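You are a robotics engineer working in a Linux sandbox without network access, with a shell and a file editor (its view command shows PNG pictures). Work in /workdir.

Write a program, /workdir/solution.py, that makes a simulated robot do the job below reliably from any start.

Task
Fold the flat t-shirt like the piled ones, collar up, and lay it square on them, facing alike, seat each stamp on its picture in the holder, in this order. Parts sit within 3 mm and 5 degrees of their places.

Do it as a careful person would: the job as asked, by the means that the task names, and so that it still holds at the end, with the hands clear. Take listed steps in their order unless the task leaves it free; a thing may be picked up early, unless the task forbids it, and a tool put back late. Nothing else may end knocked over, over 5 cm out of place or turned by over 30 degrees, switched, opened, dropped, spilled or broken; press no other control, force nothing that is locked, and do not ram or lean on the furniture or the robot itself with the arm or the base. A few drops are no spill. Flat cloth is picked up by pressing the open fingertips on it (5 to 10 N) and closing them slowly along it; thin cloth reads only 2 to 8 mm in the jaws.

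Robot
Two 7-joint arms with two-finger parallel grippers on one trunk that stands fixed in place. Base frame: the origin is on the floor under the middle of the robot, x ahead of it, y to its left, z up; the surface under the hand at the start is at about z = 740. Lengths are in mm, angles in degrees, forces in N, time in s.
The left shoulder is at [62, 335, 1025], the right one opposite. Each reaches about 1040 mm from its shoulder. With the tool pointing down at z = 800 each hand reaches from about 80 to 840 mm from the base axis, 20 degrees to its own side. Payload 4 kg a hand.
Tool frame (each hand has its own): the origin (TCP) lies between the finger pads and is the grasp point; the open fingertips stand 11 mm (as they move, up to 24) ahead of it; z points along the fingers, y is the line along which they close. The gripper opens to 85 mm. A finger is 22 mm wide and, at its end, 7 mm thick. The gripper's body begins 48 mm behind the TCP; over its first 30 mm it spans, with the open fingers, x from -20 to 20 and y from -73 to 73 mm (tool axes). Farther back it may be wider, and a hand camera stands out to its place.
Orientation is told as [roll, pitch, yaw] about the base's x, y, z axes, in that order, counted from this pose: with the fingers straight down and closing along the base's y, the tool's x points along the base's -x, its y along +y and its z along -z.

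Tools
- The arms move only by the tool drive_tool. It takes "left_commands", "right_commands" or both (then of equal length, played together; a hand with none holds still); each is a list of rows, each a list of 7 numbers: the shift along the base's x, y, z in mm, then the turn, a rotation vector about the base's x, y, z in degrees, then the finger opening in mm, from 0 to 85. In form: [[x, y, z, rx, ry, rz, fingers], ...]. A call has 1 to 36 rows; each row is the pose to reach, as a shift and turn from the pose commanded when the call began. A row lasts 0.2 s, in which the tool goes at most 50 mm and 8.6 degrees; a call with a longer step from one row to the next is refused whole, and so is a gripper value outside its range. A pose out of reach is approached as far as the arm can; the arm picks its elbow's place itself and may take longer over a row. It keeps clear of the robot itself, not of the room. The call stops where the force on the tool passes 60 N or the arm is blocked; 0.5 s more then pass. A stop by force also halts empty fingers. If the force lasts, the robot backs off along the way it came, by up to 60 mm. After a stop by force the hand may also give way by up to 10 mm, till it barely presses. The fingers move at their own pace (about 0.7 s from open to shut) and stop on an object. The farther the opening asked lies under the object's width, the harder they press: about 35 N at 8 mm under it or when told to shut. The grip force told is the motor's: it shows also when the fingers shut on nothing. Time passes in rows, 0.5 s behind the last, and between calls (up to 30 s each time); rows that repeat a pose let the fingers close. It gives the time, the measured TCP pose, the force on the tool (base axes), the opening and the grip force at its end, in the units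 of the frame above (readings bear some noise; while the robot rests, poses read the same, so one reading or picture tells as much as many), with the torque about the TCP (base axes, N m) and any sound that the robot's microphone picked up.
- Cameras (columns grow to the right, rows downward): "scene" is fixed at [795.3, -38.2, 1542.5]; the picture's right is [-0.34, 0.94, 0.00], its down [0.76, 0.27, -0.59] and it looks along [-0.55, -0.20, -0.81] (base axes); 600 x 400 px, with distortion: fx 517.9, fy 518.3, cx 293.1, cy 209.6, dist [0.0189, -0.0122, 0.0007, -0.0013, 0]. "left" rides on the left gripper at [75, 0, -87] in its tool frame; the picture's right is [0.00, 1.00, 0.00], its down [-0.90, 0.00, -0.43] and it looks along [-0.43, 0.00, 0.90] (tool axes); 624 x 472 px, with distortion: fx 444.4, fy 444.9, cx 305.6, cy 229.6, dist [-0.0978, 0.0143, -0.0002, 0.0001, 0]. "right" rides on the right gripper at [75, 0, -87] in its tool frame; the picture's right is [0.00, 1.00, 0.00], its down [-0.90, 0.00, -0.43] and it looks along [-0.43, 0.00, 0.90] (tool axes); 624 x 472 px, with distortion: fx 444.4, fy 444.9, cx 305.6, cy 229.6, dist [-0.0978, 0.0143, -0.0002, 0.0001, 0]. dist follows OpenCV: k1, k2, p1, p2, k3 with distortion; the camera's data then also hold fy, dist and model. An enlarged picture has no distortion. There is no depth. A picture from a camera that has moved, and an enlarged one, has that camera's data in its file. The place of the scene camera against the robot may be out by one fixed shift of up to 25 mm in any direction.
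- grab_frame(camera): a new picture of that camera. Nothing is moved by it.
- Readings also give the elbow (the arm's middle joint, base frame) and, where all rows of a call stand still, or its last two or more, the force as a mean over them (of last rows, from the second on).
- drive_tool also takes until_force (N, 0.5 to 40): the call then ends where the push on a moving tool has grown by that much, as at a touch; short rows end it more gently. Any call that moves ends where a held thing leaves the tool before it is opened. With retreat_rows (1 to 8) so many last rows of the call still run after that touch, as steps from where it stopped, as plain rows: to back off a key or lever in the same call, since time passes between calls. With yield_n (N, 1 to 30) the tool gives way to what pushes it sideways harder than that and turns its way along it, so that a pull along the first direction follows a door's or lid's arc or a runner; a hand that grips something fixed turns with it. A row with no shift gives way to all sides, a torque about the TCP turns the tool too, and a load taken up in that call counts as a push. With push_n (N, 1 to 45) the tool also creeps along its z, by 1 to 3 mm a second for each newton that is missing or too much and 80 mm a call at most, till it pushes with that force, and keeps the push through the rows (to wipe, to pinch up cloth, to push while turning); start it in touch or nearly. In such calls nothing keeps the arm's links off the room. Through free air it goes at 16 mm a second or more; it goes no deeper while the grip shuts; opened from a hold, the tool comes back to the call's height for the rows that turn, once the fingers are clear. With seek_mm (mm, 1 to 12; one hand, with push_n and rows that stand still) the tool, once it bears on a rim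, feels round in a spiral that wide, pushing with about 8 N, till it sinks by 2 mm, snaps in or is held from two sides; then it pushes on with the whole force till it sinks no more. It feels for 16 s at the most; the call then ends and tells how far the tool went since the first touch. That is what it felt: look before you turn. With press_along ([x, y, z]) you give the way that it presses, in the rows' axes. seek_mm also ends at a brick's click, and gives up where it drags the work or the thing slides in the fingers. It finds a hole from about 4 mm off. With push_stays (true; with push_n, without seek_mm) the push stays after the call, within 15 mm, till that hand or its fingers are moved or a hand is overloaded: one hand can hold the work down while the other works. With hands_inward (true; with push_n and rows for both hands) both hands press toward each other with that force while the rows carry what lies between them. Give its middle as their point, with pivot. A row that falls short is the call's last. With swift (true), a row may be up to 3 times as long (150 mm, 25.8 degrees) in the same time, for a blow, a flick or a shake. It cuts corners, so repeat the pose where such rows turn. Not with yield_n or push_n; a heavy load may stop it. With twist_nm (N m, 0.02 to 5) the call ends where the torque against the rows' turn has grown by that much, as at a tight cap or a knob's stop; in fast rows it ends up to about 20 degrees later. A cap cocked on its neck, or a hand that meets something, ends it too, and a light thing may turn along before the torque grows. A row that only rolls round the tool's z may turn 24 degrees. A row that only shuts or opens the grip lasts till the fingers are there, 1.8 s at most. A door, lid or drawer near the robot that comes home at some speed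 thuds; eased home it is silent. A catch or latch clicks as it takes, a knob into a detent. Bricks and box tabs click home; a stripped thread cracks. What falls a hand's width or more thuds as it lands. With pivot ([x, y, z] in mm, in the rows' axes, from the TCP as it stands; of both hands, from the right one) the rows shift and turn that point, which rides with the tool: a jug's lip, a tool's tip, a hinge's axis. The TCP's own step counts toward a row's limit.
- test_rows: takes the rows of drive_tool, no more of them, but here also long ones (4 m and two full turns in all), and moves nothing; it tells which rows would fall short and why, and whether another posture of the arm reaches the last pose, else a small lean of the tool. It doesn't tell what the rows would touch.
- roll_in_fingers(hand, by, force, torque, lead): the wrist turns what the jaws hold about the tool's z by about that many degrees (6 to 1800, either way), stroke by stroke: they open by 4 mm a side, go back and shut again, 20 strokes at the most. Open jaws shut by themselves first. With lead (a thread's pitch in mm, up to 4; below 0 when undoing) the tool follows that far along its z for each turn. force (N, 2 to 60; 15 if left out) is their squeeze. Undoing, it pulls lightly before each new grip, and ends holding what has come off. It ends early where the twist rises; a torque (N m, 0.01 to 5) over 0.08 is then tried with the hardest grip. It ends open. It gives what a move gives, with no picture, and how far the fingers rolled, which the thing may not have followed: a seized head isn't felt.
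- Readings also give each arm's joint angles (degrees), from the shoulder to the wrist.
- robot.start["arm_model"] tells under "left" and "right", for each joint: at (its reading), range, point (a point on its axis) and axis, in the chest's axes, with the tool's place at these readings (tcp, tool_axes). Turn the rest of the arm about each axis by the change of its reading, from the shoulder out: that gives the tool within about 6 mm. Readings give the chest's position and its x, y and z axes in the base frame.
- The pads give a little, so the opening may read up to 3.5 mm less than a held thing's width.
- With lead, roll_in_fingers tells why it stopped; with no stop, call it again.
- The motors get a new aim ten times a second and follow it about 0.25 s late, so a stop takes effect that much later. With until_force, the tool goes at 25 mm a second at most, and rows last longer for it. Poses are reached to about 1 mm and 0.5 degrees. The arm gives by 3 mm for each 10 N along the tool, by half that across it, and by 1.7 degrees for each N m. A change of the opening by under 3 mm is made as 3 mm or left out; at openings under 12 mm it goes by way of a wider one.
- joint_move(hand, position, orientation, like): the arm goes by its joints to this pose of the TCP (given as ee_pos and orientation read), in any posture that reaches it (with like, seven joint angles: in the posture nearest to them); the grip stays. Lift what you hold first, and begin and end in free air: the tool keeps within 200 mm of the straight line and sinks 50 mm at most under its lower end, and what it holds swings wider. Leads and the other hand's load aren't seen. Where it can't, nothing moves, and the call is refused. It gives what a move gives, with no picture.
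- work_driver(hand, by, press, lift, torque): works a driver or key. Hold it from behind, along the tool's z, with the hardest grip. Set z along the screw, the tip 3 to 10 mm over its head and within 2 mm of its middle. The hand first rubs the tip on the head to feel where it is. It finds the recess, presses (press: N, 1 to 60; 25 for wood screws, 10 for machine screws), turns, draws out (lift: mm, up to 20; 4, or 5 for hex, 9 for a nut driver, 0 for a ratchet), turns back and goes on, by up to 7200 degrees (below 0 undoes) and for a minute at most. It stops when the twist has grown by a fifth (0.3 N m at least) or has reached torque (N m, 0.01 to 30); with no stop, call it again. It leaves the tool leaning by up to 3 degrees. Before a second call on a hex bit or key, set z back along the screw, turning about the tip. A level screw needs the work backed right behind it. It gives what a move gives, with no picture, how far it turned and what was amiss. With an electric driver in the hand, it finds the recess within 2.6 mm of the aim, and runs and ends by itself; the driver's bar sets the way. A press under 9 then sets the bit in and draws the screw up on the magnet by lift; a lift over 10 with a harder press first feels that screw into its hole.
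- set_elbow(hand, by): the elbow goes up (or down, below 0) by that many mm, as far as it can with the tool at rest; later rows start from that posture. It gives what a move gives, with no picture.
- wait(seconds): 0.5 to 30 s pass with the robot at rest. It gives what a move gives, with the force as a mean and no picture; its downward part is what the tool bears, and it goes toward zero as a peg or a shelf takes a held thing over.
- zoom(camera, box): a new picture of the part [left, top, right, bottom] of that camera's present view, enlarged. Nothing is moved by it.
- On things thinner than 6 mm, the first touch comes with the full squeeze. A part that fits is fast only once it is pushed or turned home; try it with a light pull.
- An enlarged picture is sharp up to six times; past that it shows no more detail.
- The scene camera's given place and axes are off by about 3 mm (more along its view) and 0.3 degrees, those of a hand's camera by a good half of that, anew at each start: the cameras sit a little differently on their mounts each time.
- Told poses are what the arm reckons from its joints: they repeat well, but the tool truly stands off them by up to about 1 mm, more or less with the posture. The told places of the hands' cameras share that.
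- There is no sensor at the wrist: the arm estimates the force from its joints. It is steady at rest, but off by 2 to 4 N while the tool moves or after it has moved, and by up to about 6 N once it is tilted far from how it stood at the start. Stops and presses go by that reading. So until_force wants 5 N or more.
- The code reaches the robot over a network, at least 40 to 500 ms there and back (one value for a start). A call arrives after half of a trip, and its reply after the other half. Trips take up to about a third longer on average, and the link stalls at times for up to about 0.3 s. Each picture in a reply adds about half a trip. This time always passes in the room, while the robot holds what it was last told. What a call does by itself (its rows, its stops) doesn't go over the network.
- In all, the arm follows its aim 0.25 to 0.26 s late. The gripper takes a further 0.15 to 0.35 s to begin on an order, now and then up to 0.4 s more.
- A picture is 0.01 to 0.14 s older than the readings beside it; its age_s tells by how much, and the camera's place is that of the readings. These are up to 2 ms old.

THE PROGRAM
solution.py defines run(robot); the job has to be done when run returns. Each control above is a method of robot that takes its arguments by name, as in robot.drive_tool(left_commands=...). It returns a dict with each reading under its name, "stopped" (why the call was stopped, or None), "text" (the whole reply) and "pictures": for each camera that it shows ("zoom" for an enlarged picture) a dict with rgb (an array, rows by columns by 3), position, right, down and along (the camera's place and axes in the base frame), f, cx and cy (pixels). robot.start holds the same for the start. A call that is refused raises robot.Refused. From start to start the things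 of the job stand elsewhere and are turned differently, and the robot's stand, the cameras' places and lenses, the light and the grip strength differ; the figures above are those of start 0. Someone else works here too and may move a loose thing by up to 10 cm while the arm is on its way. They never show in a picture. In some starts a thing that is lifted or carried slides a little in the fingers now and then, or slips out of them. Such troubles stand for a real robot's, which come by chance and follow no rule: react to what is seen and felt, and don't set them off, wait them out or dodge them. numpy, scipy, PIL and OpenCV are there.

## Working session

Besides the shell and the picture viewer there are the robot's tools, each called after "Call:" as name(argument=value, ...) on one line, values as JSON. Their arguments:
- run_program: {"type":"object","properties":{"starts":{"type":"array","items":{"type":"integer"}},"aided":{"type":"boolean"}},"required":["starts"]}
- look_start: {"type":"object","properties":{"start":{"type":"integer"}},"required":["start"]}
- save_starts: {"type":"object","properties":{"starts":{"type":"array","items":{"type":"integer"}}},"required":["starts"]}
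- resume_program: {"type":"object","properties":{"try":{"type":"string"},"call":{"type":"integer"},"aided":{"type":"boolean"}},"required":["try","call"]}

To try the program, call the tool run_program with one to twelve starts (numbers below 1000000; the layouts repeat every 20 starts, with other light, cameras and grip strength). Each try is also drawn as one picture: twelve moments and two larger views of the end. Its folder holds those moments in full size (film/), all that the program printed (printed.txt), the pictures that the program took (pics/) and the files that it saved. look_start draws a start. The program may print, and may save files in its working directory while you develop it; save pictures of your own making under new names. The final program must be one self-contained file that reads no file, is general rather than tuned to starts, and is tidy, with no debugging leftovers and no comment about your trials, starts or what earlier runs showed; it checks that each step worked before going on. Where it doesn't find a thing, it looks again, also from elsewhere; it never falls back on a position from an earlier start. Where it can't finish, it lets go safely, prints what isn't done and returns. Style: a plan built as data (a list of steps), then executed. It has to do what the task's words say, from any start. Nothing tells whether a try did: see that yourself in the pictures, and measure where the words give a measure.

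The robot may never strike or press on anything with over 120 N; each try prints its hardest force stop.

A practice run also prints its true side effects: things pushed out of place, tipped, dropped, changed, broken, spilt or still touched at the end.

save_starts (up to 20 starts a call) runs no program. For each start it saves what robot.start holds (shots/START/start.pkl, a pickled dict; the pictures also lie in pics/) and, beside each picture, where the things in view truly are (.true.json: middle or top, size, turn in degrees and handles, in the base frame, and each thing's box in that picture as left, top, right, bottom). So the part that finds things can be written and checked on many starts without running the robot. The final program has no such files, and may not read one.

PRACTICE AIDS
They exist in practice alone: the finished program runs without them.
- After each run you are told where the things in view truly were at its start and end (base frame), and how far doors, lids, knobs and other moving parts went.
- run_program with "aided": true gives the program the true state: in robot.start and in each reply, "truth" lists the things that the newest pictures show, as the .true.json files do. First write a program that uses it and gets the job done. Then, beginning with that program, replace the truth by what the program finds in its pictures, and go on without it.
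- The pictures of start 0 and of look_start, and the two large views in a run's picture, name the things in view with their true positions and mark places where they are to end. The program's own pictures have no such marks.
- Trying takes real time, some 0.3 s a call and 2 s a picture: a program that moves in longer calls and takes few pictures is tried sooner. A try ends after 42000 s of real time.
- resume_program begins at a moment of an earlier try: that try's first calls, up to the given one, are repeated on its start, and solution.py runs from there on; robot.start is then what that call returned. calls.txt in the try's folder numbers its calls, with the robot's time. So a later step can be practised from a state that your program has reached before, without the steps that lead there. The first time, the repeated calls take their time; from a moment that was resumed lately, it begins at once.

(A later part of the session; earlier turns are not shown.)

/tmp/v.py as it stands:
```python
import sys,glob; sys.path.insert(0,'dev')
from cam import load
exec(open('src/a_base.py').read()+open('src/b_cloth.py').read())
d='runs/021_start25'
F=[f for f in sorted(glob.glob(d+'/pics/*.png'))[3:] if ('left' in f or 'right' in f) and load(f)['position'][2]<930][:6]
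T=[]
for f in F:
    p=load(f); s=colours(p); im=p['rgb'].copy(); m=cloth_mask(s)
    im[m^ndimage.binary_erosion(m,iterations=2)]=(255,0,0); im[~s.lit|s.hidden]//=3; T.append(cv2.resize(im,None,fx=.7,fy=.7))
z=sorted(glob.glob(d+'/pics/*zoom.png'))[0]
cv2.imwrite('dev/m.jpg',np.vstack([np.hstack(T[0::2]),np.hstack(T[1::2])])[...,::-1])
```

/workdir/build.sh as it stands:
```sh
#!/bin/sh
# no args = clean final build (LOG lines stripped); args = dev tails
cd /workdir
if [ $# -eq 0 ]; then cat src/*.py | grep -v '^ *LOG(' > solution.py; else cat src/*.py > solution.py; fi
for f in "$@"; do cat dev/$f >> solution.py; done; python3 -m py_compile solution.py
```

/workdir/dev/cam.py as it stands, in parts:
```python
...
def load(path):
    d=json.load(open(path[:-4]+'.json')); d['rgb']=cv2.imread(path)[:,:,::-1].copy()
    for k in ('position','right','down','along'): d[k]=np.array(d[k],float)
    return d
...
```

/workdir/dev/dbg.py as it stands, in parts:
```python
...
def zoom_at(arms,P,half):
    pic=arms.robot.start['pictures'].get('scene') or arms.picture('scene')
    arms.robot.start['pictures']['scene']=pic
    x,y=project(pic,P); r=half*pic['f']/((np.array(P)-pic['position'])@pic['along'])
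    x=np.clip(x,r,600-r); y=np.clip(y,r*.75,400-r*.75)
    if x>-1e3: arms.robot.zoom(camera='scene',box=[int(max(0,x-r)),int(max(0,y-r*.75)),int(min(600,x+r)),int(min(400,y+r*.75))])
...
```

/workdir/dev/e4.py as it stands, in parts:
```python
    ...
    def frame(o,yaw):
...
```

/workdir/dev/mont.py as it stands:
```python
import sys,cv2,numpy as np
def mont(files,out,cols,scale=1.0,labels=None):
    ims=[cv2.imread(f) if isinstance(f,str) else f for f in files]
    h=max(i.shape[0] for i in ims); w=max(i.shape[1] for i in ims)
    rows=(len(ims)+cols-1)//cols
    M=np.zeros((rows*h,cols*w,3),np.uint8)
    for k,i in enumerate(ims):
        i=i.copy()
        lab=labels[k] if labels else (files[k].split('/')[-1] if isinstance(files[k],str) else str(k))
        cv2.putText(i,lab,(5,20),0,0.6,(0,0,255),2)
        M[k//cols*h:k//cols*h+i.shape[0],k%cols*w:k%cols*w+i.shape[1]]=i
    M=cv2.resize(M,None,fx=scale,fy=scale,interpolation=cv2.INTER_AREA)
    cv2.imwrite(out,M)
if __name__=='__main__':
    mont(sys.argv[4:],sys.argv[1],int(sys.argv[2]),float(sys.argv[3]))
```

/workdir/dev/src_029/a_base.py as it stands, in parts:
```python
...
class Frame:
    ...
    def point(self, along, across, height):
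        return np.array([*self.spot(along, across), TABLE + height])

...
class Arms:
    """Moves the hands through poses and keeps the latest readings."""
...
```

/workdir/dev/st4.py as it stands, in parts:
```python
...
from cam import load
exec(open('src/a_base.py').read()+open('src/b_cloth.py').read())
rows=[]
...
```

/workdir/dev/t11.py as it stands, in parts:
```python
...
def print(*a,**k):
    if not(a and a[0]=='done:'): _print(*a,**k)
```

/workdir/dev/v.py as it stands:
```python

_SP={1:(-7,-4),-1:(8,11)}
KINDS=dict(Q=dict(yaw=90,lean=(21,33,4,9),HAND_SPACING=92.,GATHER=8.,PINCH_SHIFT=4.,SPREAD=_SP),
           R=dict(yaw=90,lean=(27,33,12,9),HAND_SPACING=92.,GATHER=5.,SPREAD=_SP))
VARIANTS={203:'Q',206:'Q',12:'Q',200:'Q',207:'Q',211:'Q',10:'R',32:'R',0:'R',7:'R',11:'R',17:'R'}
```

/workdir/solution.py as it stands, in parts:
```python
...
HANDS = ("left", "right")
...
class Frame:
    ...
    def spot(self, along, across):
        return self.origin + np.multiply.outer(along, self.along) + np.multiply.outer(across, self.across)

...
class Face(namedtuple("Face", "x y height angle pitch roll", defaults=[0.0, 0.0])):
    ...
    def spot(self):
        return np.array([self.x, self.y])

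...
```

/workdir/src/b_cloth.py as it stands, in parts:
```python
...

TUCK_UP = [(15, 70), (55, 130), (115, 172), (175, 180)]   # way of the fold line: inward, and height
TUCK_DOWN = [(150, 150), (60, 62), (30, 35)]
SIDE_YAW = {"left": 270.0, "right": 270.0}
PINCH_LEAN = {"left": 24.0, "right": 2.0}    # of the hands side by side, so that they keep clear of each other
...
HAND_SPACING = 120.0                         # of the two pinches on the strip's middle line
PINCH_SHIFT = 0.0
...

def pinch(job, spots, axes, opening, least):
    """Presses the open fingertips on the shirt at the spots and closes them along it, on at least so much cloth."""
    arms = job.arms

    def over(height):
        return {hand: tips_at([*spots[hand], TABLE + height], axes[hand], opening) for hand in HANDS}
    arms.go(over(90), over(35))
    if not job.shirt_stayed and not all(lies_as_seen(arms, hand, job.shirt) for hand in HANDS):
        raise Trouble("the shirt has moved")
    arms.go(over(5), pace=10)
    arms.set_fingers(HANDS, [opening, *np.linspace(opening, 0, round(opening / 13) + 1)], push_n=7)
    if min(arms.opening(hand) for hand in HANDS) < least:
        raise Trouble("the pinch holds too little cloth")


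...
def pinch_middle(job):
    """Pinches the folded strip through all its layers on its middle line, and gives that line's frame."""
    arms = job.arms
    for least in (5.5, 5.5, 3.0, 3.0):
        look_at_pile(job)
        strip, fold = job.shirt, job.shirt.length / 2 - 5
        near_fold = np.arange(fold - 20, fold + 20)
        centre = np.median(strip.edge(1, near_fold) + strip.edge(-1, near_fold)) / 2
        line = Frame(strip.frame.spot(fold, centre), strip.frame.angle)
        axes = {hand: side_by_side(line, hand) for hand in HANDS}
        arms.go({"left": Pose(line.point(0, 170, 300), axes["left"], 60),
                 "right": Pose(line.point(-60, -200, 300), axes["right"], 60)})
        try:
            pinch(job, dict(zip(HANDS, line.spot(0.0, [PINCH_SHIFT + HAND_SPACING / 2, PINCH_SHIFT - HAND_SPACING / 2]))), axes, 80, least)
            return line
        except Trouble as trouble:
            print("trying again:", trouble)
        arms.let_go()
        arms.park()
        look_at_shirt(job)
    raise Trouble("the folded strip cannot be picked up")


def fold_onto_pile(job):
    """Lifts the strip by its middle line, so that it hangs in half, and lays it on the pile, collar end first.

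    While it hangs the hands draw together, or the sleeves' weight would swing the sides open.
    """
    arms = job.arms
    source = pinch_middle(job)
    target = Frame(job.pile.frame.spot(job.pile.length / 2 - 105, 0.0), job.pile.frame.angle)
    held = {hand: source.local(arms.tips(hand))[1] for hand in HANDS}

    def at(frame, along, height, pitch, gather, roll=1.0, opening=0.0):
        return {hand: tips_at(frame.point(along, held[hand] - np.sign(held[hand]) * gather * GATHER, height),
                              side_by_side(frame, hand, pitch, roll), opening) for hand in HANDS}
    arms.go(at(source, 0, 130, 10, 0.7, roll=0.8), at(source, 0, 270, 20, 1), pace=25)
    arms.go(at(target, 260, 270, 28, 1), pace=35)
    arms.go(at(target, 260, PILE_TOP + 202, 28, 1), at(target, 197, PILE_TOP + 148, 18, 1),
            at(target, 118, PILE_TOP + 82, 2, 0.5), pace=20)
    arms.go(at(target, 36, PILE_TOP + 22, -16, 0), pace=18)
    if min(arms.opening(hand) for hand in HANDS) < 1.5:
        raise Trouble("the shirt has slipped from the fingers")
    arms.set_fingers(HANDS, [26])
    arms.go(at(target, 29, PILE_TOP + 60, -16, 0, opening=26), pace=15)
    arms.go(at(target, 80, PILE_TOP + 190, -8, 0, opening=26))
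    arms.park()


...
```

View /workdir/dev/m.jpg

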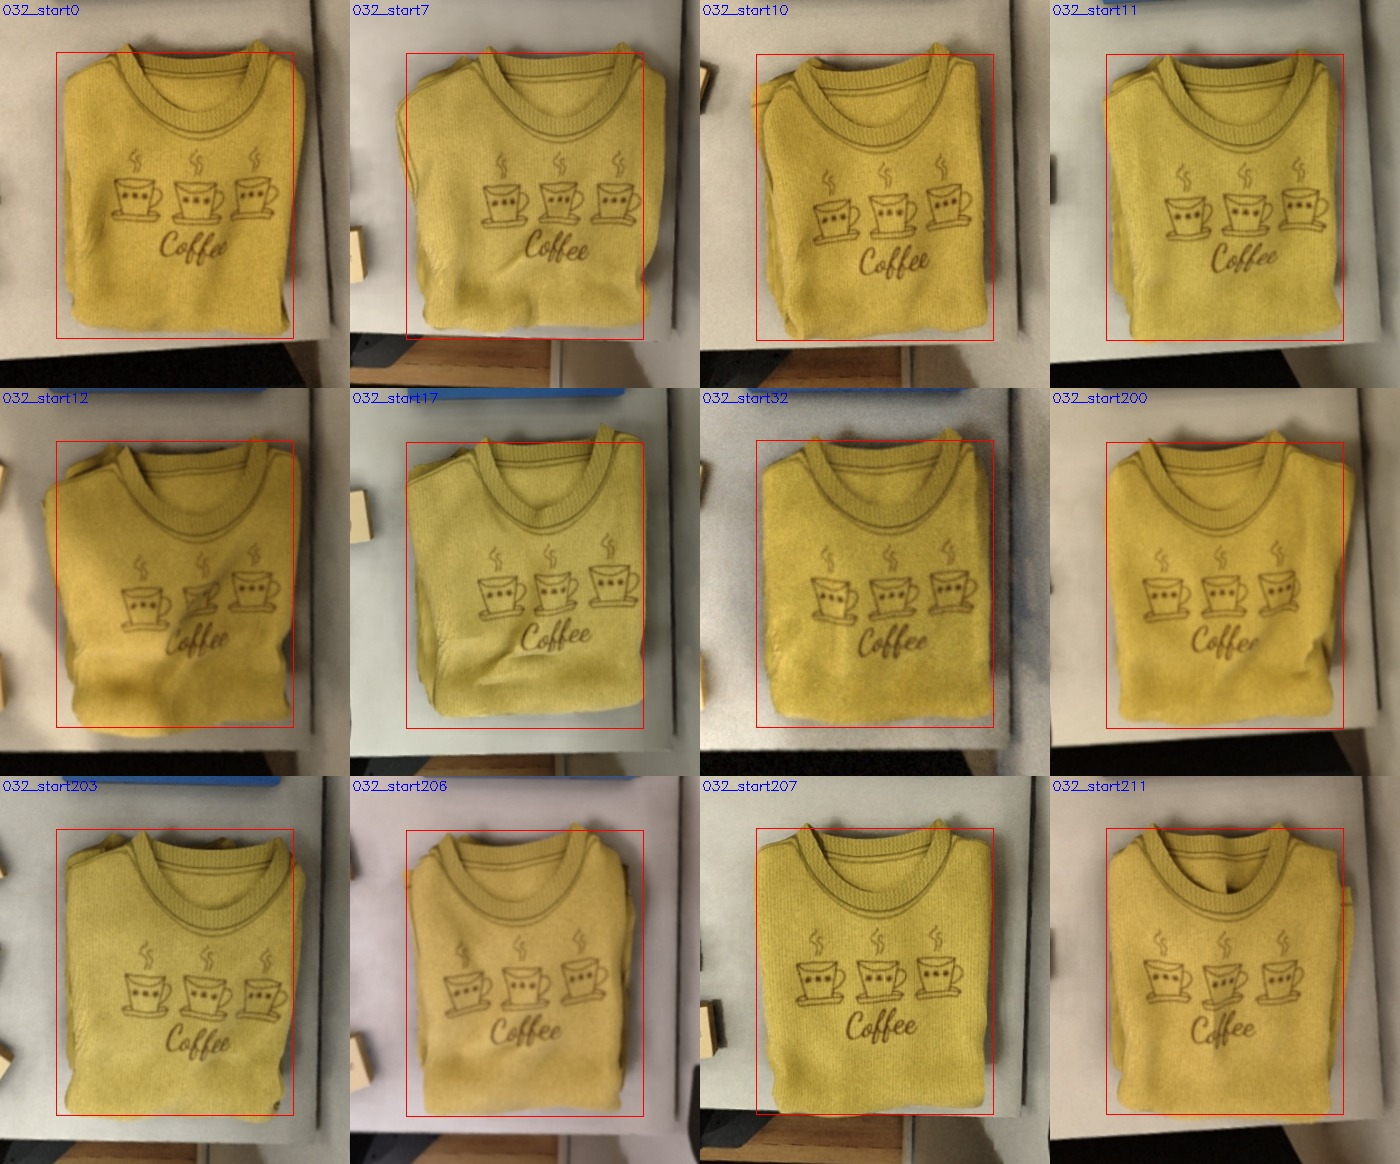

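```bash
cd /workdir && python3 - <<'E'
import json,glob
f=sorted(glob.glob('shots/*/pics/*scene.true.json'))[0]
j=json.load(open(f)); j=j if isinstance(j,list) else j.get('things',j)
for t in j:
    if 'shirt' in t['name']: print(t)
E
grep -h "TRUTH\|variant" runs/019_start{0,3,12}/dbg.txt runs/021_start2[0-3]/dbg.txt 2>/dev/null | cut -c1-150; ls -d runs/01[89]_* | tr '\n' ' '
```

```text
{'name': 'stamped yellow t-shirt', 'centre': [465.0, 134.0, 742.0], 'corners': [[227.0, 291.0, 742.0], [240.0, -41.0, 742.0], [590.0, -113.0, 743.0], [569.0, 391.0, 743.0]], 'top_z': 748.0, 'own_corners': [[227.0, 291.0, 742.0], [240.0, -41.0, 742.0], [590.0, -113.0, 743.0], [569.0, 391.0, 743.0]], 'lies_open': 1.0, 'neck': [668.0, 143.0, 742.0], 'box': [283, 240, 587, 421]}
{'name': 'folded yellow t-shirt', 'centre': [352.0, -352.0, 771.0], 'size': [189.0, 229.0, 21.0], 'yaw': -93.0, 'tilt': 0, 'foot_top_z': [761.0, 782.0], 'box': [135, 175, 272, 294]}
{'name': 'folded yellow t-shirt', 'centre': [362.0, -353.0, 750.0], 'size': [189.0, 229.0, 21.0], 'yaw': -96.0, 'tilt': 0, 'foot_top_z': [738.0, 762.0], 'box': [138, 210, 275, 303]}
variant 3 (20, 30, 10, 3, 1, 12, 1, 12, 0, 60)
TRUTH top 762.0 corners (0, 24, 2) (0, -154, 2) (345, -244, 2) (341, -73, 1) (433, -5, 2)
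TRUTH top 766.0 corners (0, 34, 2) (-1, -31, 2) (339, 56, 5) (335, -78, 1) (429, 4, 2)
TRUTH top 825.0 corners (195, 68, 46) (207, -62, 43) (151, 63, 58) (155, -4, 46) (219, 18, 43)
variant 12 (20, 30, 10, 3, 1, 12, 1, 12, -6, 60)
TRUTH top 761.0 corners (0, 21, 2) (1, -158, 2) (347, -241, 2) (337, -72, 1) (429, -2, 2)
TRUTH top 772.0 corners (-3, 23, 2) (21, -44, 2) (357, 41, 8) (337, -75, 1) (428, -1, 2)
TRUTH top 824.0 corners (211, 60, 46) (198, -47, 48) (172, 29, 48) (143, -20, 50) (214, 18, 44)
variant 20 D
TRUTH top 761.0 corners (-9, 14, 2) (-1, -38, 2) (343, 50, 5) (334, -81, 1) (426, 1, 2)
TRUTH top 826.0 corners (202, 63, 54) (199, -31, 45) (144, 53, 73) (159, -24, 49) (211, 13, 55)
variant 21 E
TRUTH top 763.0 corners (-3, 11, 2) (4, -28, 1) (345, 17, 5) (327, -48, 1) (428, 1, 2)
TRUTH top 818.0 corners (202, 34, 47) (194, -22, 47) (139, 40, 54) (137, -35, 51) (213, 3, 43)
variant 22 F
TRUTH top 765.0 corners (0, 27, 2) (4, -30, 1) (348, 52, 5) (327, -35, 1) (432, 0, 2)
TRUTH top 823.0 corners (201, 23, 51) (182, -9, 51) (158, 49, 66) (130, -33, 57) (213, 7, 45)
runs/018_start0 runs/018_start1 runs/018_start11 runs/018_start12 runs/018_start14 runs/018_start17 runs/018_start19 runs/018_start2 runs/018_start3 runs/018_start6 runs/018_start7 runs/018_start9 runs/019_start10 runs/019_start12 runs/019_start14 runs/019_start17 runs/019_start18 runs/019_start3 runs/019_start32 runs/019_start34 runs/019_start37 runs/019_start57 runs/019_start6 runs/019_start77 
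```

```bash
cd /workdir && cat > dev/t12.py <<'E'

# stepwise second tuck with zooms
_go,_move=Arms.go,Arms.move
def _stepwise(self,*ways,pace=40.0,**o):
    fr=_sys._getframe(1)
    while fr.f_code.co_name in ('go',): fr=fr.f_back
    if fr.f_code.co_name=='swing_under' and fr.f_locals['side']==-1:
        job=fr.f_locals['job']; P=job.shirt.frame.point(400,job.shirt.collar,70)
        for w in ways:
            r=_move(self,w,pace=pace,**o); zoom_at(self,P,190)
        return r
    return _move(self,*ways,pace=pace,**o)
Arms.move=_stepwise
PLAN=PLAN[:5]
E
./build.sh dbg.py v.py t11.py t12.py; python3 - <<'E'
import json,glob
for f in sorted(glob.glob('/workdir/runs/03[012]_*/pics/000_scene.json')):
    j=json.load(open(f)); print(f.split('/')[3][4:],[round(x) for x in j['position']],end='; ')
E
```

```text
start200 [864, 561, 1668]; start203 [956, -180, 1508]; start207 [857, 326, 1378]; start211 [842, 247, 1376]; start220 [788, 738, 1569]; start223 [980, -7, 1488]; start227 [871, -254, 1517]; start231 [104, 326, 1562]; start240 [834, -206, 1519]; start243 [927, -164, 1526]; start247 [922, -69, 1506]; start251 [696, 375, 1351]; start10 [624, 547, 1361]; start12 [862, 293, 1370]; start203 [956, -180, 1508]; start204 [817, 696, 1599]; start206 [996, 169, 1376]; start223 [980, -7, 1488]; start24 [890, 102, 1408]; start243 [927, -164, 1526]; start32 [878, 67, 1460]; start4 [769, -326, 1561]; start52 [880, -202, 1477]; start6 [897, -226, 1549]; start0 [795, -38, 1542]; start10 [624, 547, 1361]; start11 [701, 328, 1409]; start12 [862, 293, 1370]; start17 [946, -22, 1522]; start200 [864, 561, 1668]; start203 [956, -180, 1508]; start206 [996, 169, 1376]; start207 [857, 326, 1378]; start211 [842, 247, 1376]; start32 [878, 67, 1460]; start7 [949, 223, 1313]; 
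```

Call:
run_program(starts=[7,206], aided=true)

```text
start 7: the program ran to its end; ended at 105 s after 51 calls; force stops 0; side effects: none; picture: runs/033_start7/film.png
truly, at the start (base frame, mm): stamped yellow t-shirt middle [516.0, 130.0, 742.0], its own corners (two of the hem, then the upper outer ends) [[276.0, 283.0, 742.0], [294.0, -49.0, 742.0], [644.0, -116.0, 743.0], [617.0, 388.0, 743.0]], the middle of its top edge [719.0, 141.0, 742.0], 100% lying open; wooden coffee stamp middle [324.0, -187.0, 749.0], turned -81.0 degrees; wooden cup stamp middle [393.0, -164.0, 749.0], turned -81.0 degrees; wooden steam stamp middle [477.0, -127.0, 749.0], turned -92.0 degrees; folded yellow t-shirt middle [390.0, -349.0, 771.0], turned -88.0 degrees; blue stamp holder middle [610.0, -350.0, 747.0], turned -90.0 degrees; folded yellow t-shirt middle [400.0, -344.0, 750.0], turned -91.0 degrees; brown ink cube middle [720.0, -400.0, 749.0], turned -90.0 degrees
truly, at the end (base frame, mm): stamped yellow t-shirt middle [527.0, 147.0, 747.0], its own corners (two of the hem, then the upper outer ends) [[299.0, 178.0, 742.0], [298.0, 125.0, 742.0], [634.0, 216.0, 745.0], [639.0, 108.0, 741.0]], the middle of its top edge [726.0, 140.0, 742.0], 51% lying open; wooden coffee stamp middle [324.0, -187.0, 749.0], turned -81.0 degrees; wooden cup stamp middle [393.0, -164.0, 749.0], turned -81.0 degrees; wooden steam stamp middle [477.0, -127.0, 749.0], turned -92.0 degrees; folded yellow t-shirt middle [390.0, -349.0, 771.0], turned -88.0 degrees; folded yellow t-shirt middle [400.0, -344.0, 750.0], turned -91.0 degrees; blue stamp holder middle [610.0, -350.0, 747.0], turned -90.0 degrees; brown ink cube middle [720.0, -400.0, 749.0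], turned -90.0 degrees

start 206: the program ran to its end; ended at 101 s after 53 calls; force stops 0; side effects: none; picture: runs/033_start206/film.png
truly, at the start (base frame, mm): stamped yellow t-shirt middle [591.0, 140.0, 742.0], its own corners (two of the hem, then the upper outer ends) [[370.0, 320.0, 742.0], [350.0, -13.0, 742.0], [691.0, -119.0, 743.0], [720.0, 385.0, 743.0]], the middle of its top edge [794.0, 128.0, 742.0], 100% lying open; wooden coffee stamp middle [366.0, -187.0, 749.0], turned -71.0 degrees; wooden cup stamp middle [435.0, -152.0, 749.0], turned -93.0 degrees; wooden steam stamp middle [546.0, -167.0, 749.0], turned -73.0 degrees; folded yellow t-shirt middle [457.0, -348.0, 771.0], turned -89.0 degrees; folded yellow t-shirt middle [467.0, -344.0, 750.0], turned -92.0 degrees; blue stamp holder middle [660.0, -350.0, 747.0], turned -90.0 degrees; brown ink cube middle [770.0, -400.0, 749.0], turned -90.0 degrees
truly, at the end (base frame, mm): stamped yellow t-shirt middle [606.0, 156.0, 748.0], its own corners (two of the hem, then the upper outer ends) [[377.0, 200.0, 742.0], [376.0, 159.0, 742.0], [719.0, 204.0, 749.0], [731.0, 207.0, 741.0]], the middle of its top edge [803.0, 134.0, 742.0], 49% lying open; wooden coffee stamp middle [366.0, -187.0, 749.0], turned -71.0 degrees; wooden cup stamp middle [435.0, -152.0, 749.0], turned -93.0 degrees; wooden steam stamp middle [546.0, -167.0, 749.0], turned -73.0 degrees; folded yellow t-shirt middle [457.0, -348.0, 771.0], turned -89.0 degrees; folded yellow t-shirt middle [467.0, -344.0, 750.0], turned -92.0 degrees; blue stamp holder middle [660.0, -350.0, 747.0], turned -90.0 degrees; brown ink cube middle [770.0, -400.0, 749.0], turned -90.0 degrees
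```

```bash
cd /workdir && python3 dev/mont.py dev/m.jpg 5 0.55 $(ls runs/033_start7/pics/*_zoom.png | head -10) $(ls runs/033_start206/pics/*_zoom.png | head -10); grep -h STRIP runs/033_*/dbg.txt
```

```text
STRIP collar 2 82/-85 82/-85 82/-80
STRIP collar -8 99/-81 99/-83 101/-74
```

View /workdir/dev/m.jpg

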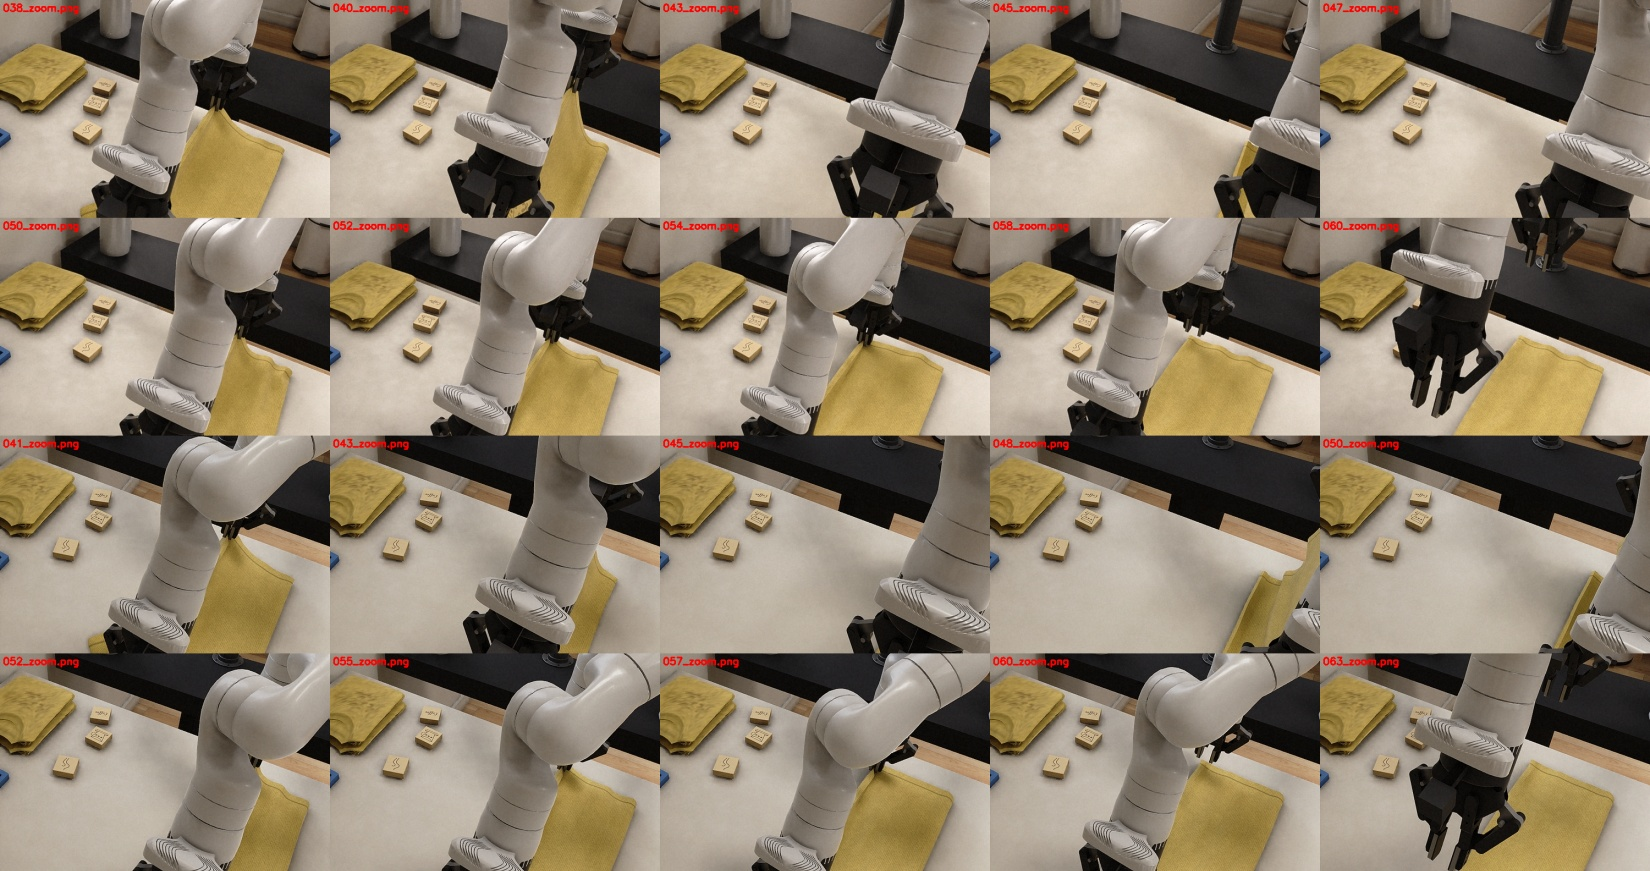

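```bash
cd /workdir && grep -l "shirt has moved" runs/*/printed.txt | wc -l; python3 - <<'E'
s=open('src/b_cloth.py').read()
a=s.index('SIDE_YAW = '); b=s.index('\n\n\ndef pinch(')
s=s[:a]+'''SPREAD = {1: (-4, -1), -1: (9, 12)}           # how far inside the pile's half width a side is pinched: hem, shoulder
PINCH_ACROSS = {"left": 48.0, "right": -42.0}   # the two pinches on the strip's middle line
SIDE_YAW = {"left": 270.0, "right": 90.0}     # there the hands stand back to back, with their cameras outward
PINCH_LEAN = {"left": 21.0, "right": 4.0}     # and lean apart, so that they keep clear of each other
CARRY_LEAN = {"left": 31.0, "right": 9.0}     # and of the wall
GATHER = 5.0                                  # each hand draws in by this much while the strip hangs'''+s[b:]
s=s.replace("dict(zip(HANDS, line.spot(0.0, [PINCH_SHIFT + HAND_SPACING / 2, PINCH_SHIFT - HAND_SPACING / 2])))","{hand: line.spot(0.0, PINCH_ACROSS[hand]) for hand in HANDS}")
s=s.replace("While it hangs the hands draw together, or the sleeves' weight would swing the sides open.","The hands stay close together while it hangs, or the sleeves' weight would swing the sides open.")
open('src/b_cloth.py','w').write(s)
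E
python3 - <<'E'
s=open('/workdir/src/b_cloth.py').read()
a=s.index('TUCK_UP = '); b=s.index('\n\n\ndef pinch(')
out=[]
for l in s[a:b].split('\n'):
    if '#' in l and not l.startswith('TUCK_UP'):
        c,k=l.split('#',1); l=c.rstrip().ljust(48)+'#'+k
    out.append(l)
s=s[:a]+'\n'.join(out)+s[b:]
open('/workdir/src/b_cloth.py','w').write(s); print('\n'.join(out))
E
./build.sh && awk 'length>120' solution.py; grep -n "PINCH_SHIFT\|HAND_SPACING\|LOG" solution.py; cp solution.py dev/clean_034.txt
```

```text
0
TUCK_UP = [(15, 70), (55, 130), (115, 172), (175, 180)]   # way of the fold line: inward, and height
TUCK_DOWN = [(150, 150), (60, 62), (30, 35)]
SPREAD = {1: (-4, -1), -1: (9, 12)}             # how far inside the pile's half width a side is pinched: hem, shoulder
PINCH_ACROSS = {"left": 48.0, "right": -42.0}   # the two pinches on the strip's middle line
SIDE_YAW = {"left": 270.0, "right": 90.0}       # there the hands stand back to back, with their cameras outward
PINCH_LEAN = {"left": 21.0, "right": 4.0}       # and lean apart, so that they keep clear of each other
CARRY_LEAN = {"left": 31.0, "right": 9.0}       # and of the wall
GATHER = 5.0                                    # each hand draws in by this much while the strip hangs
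```

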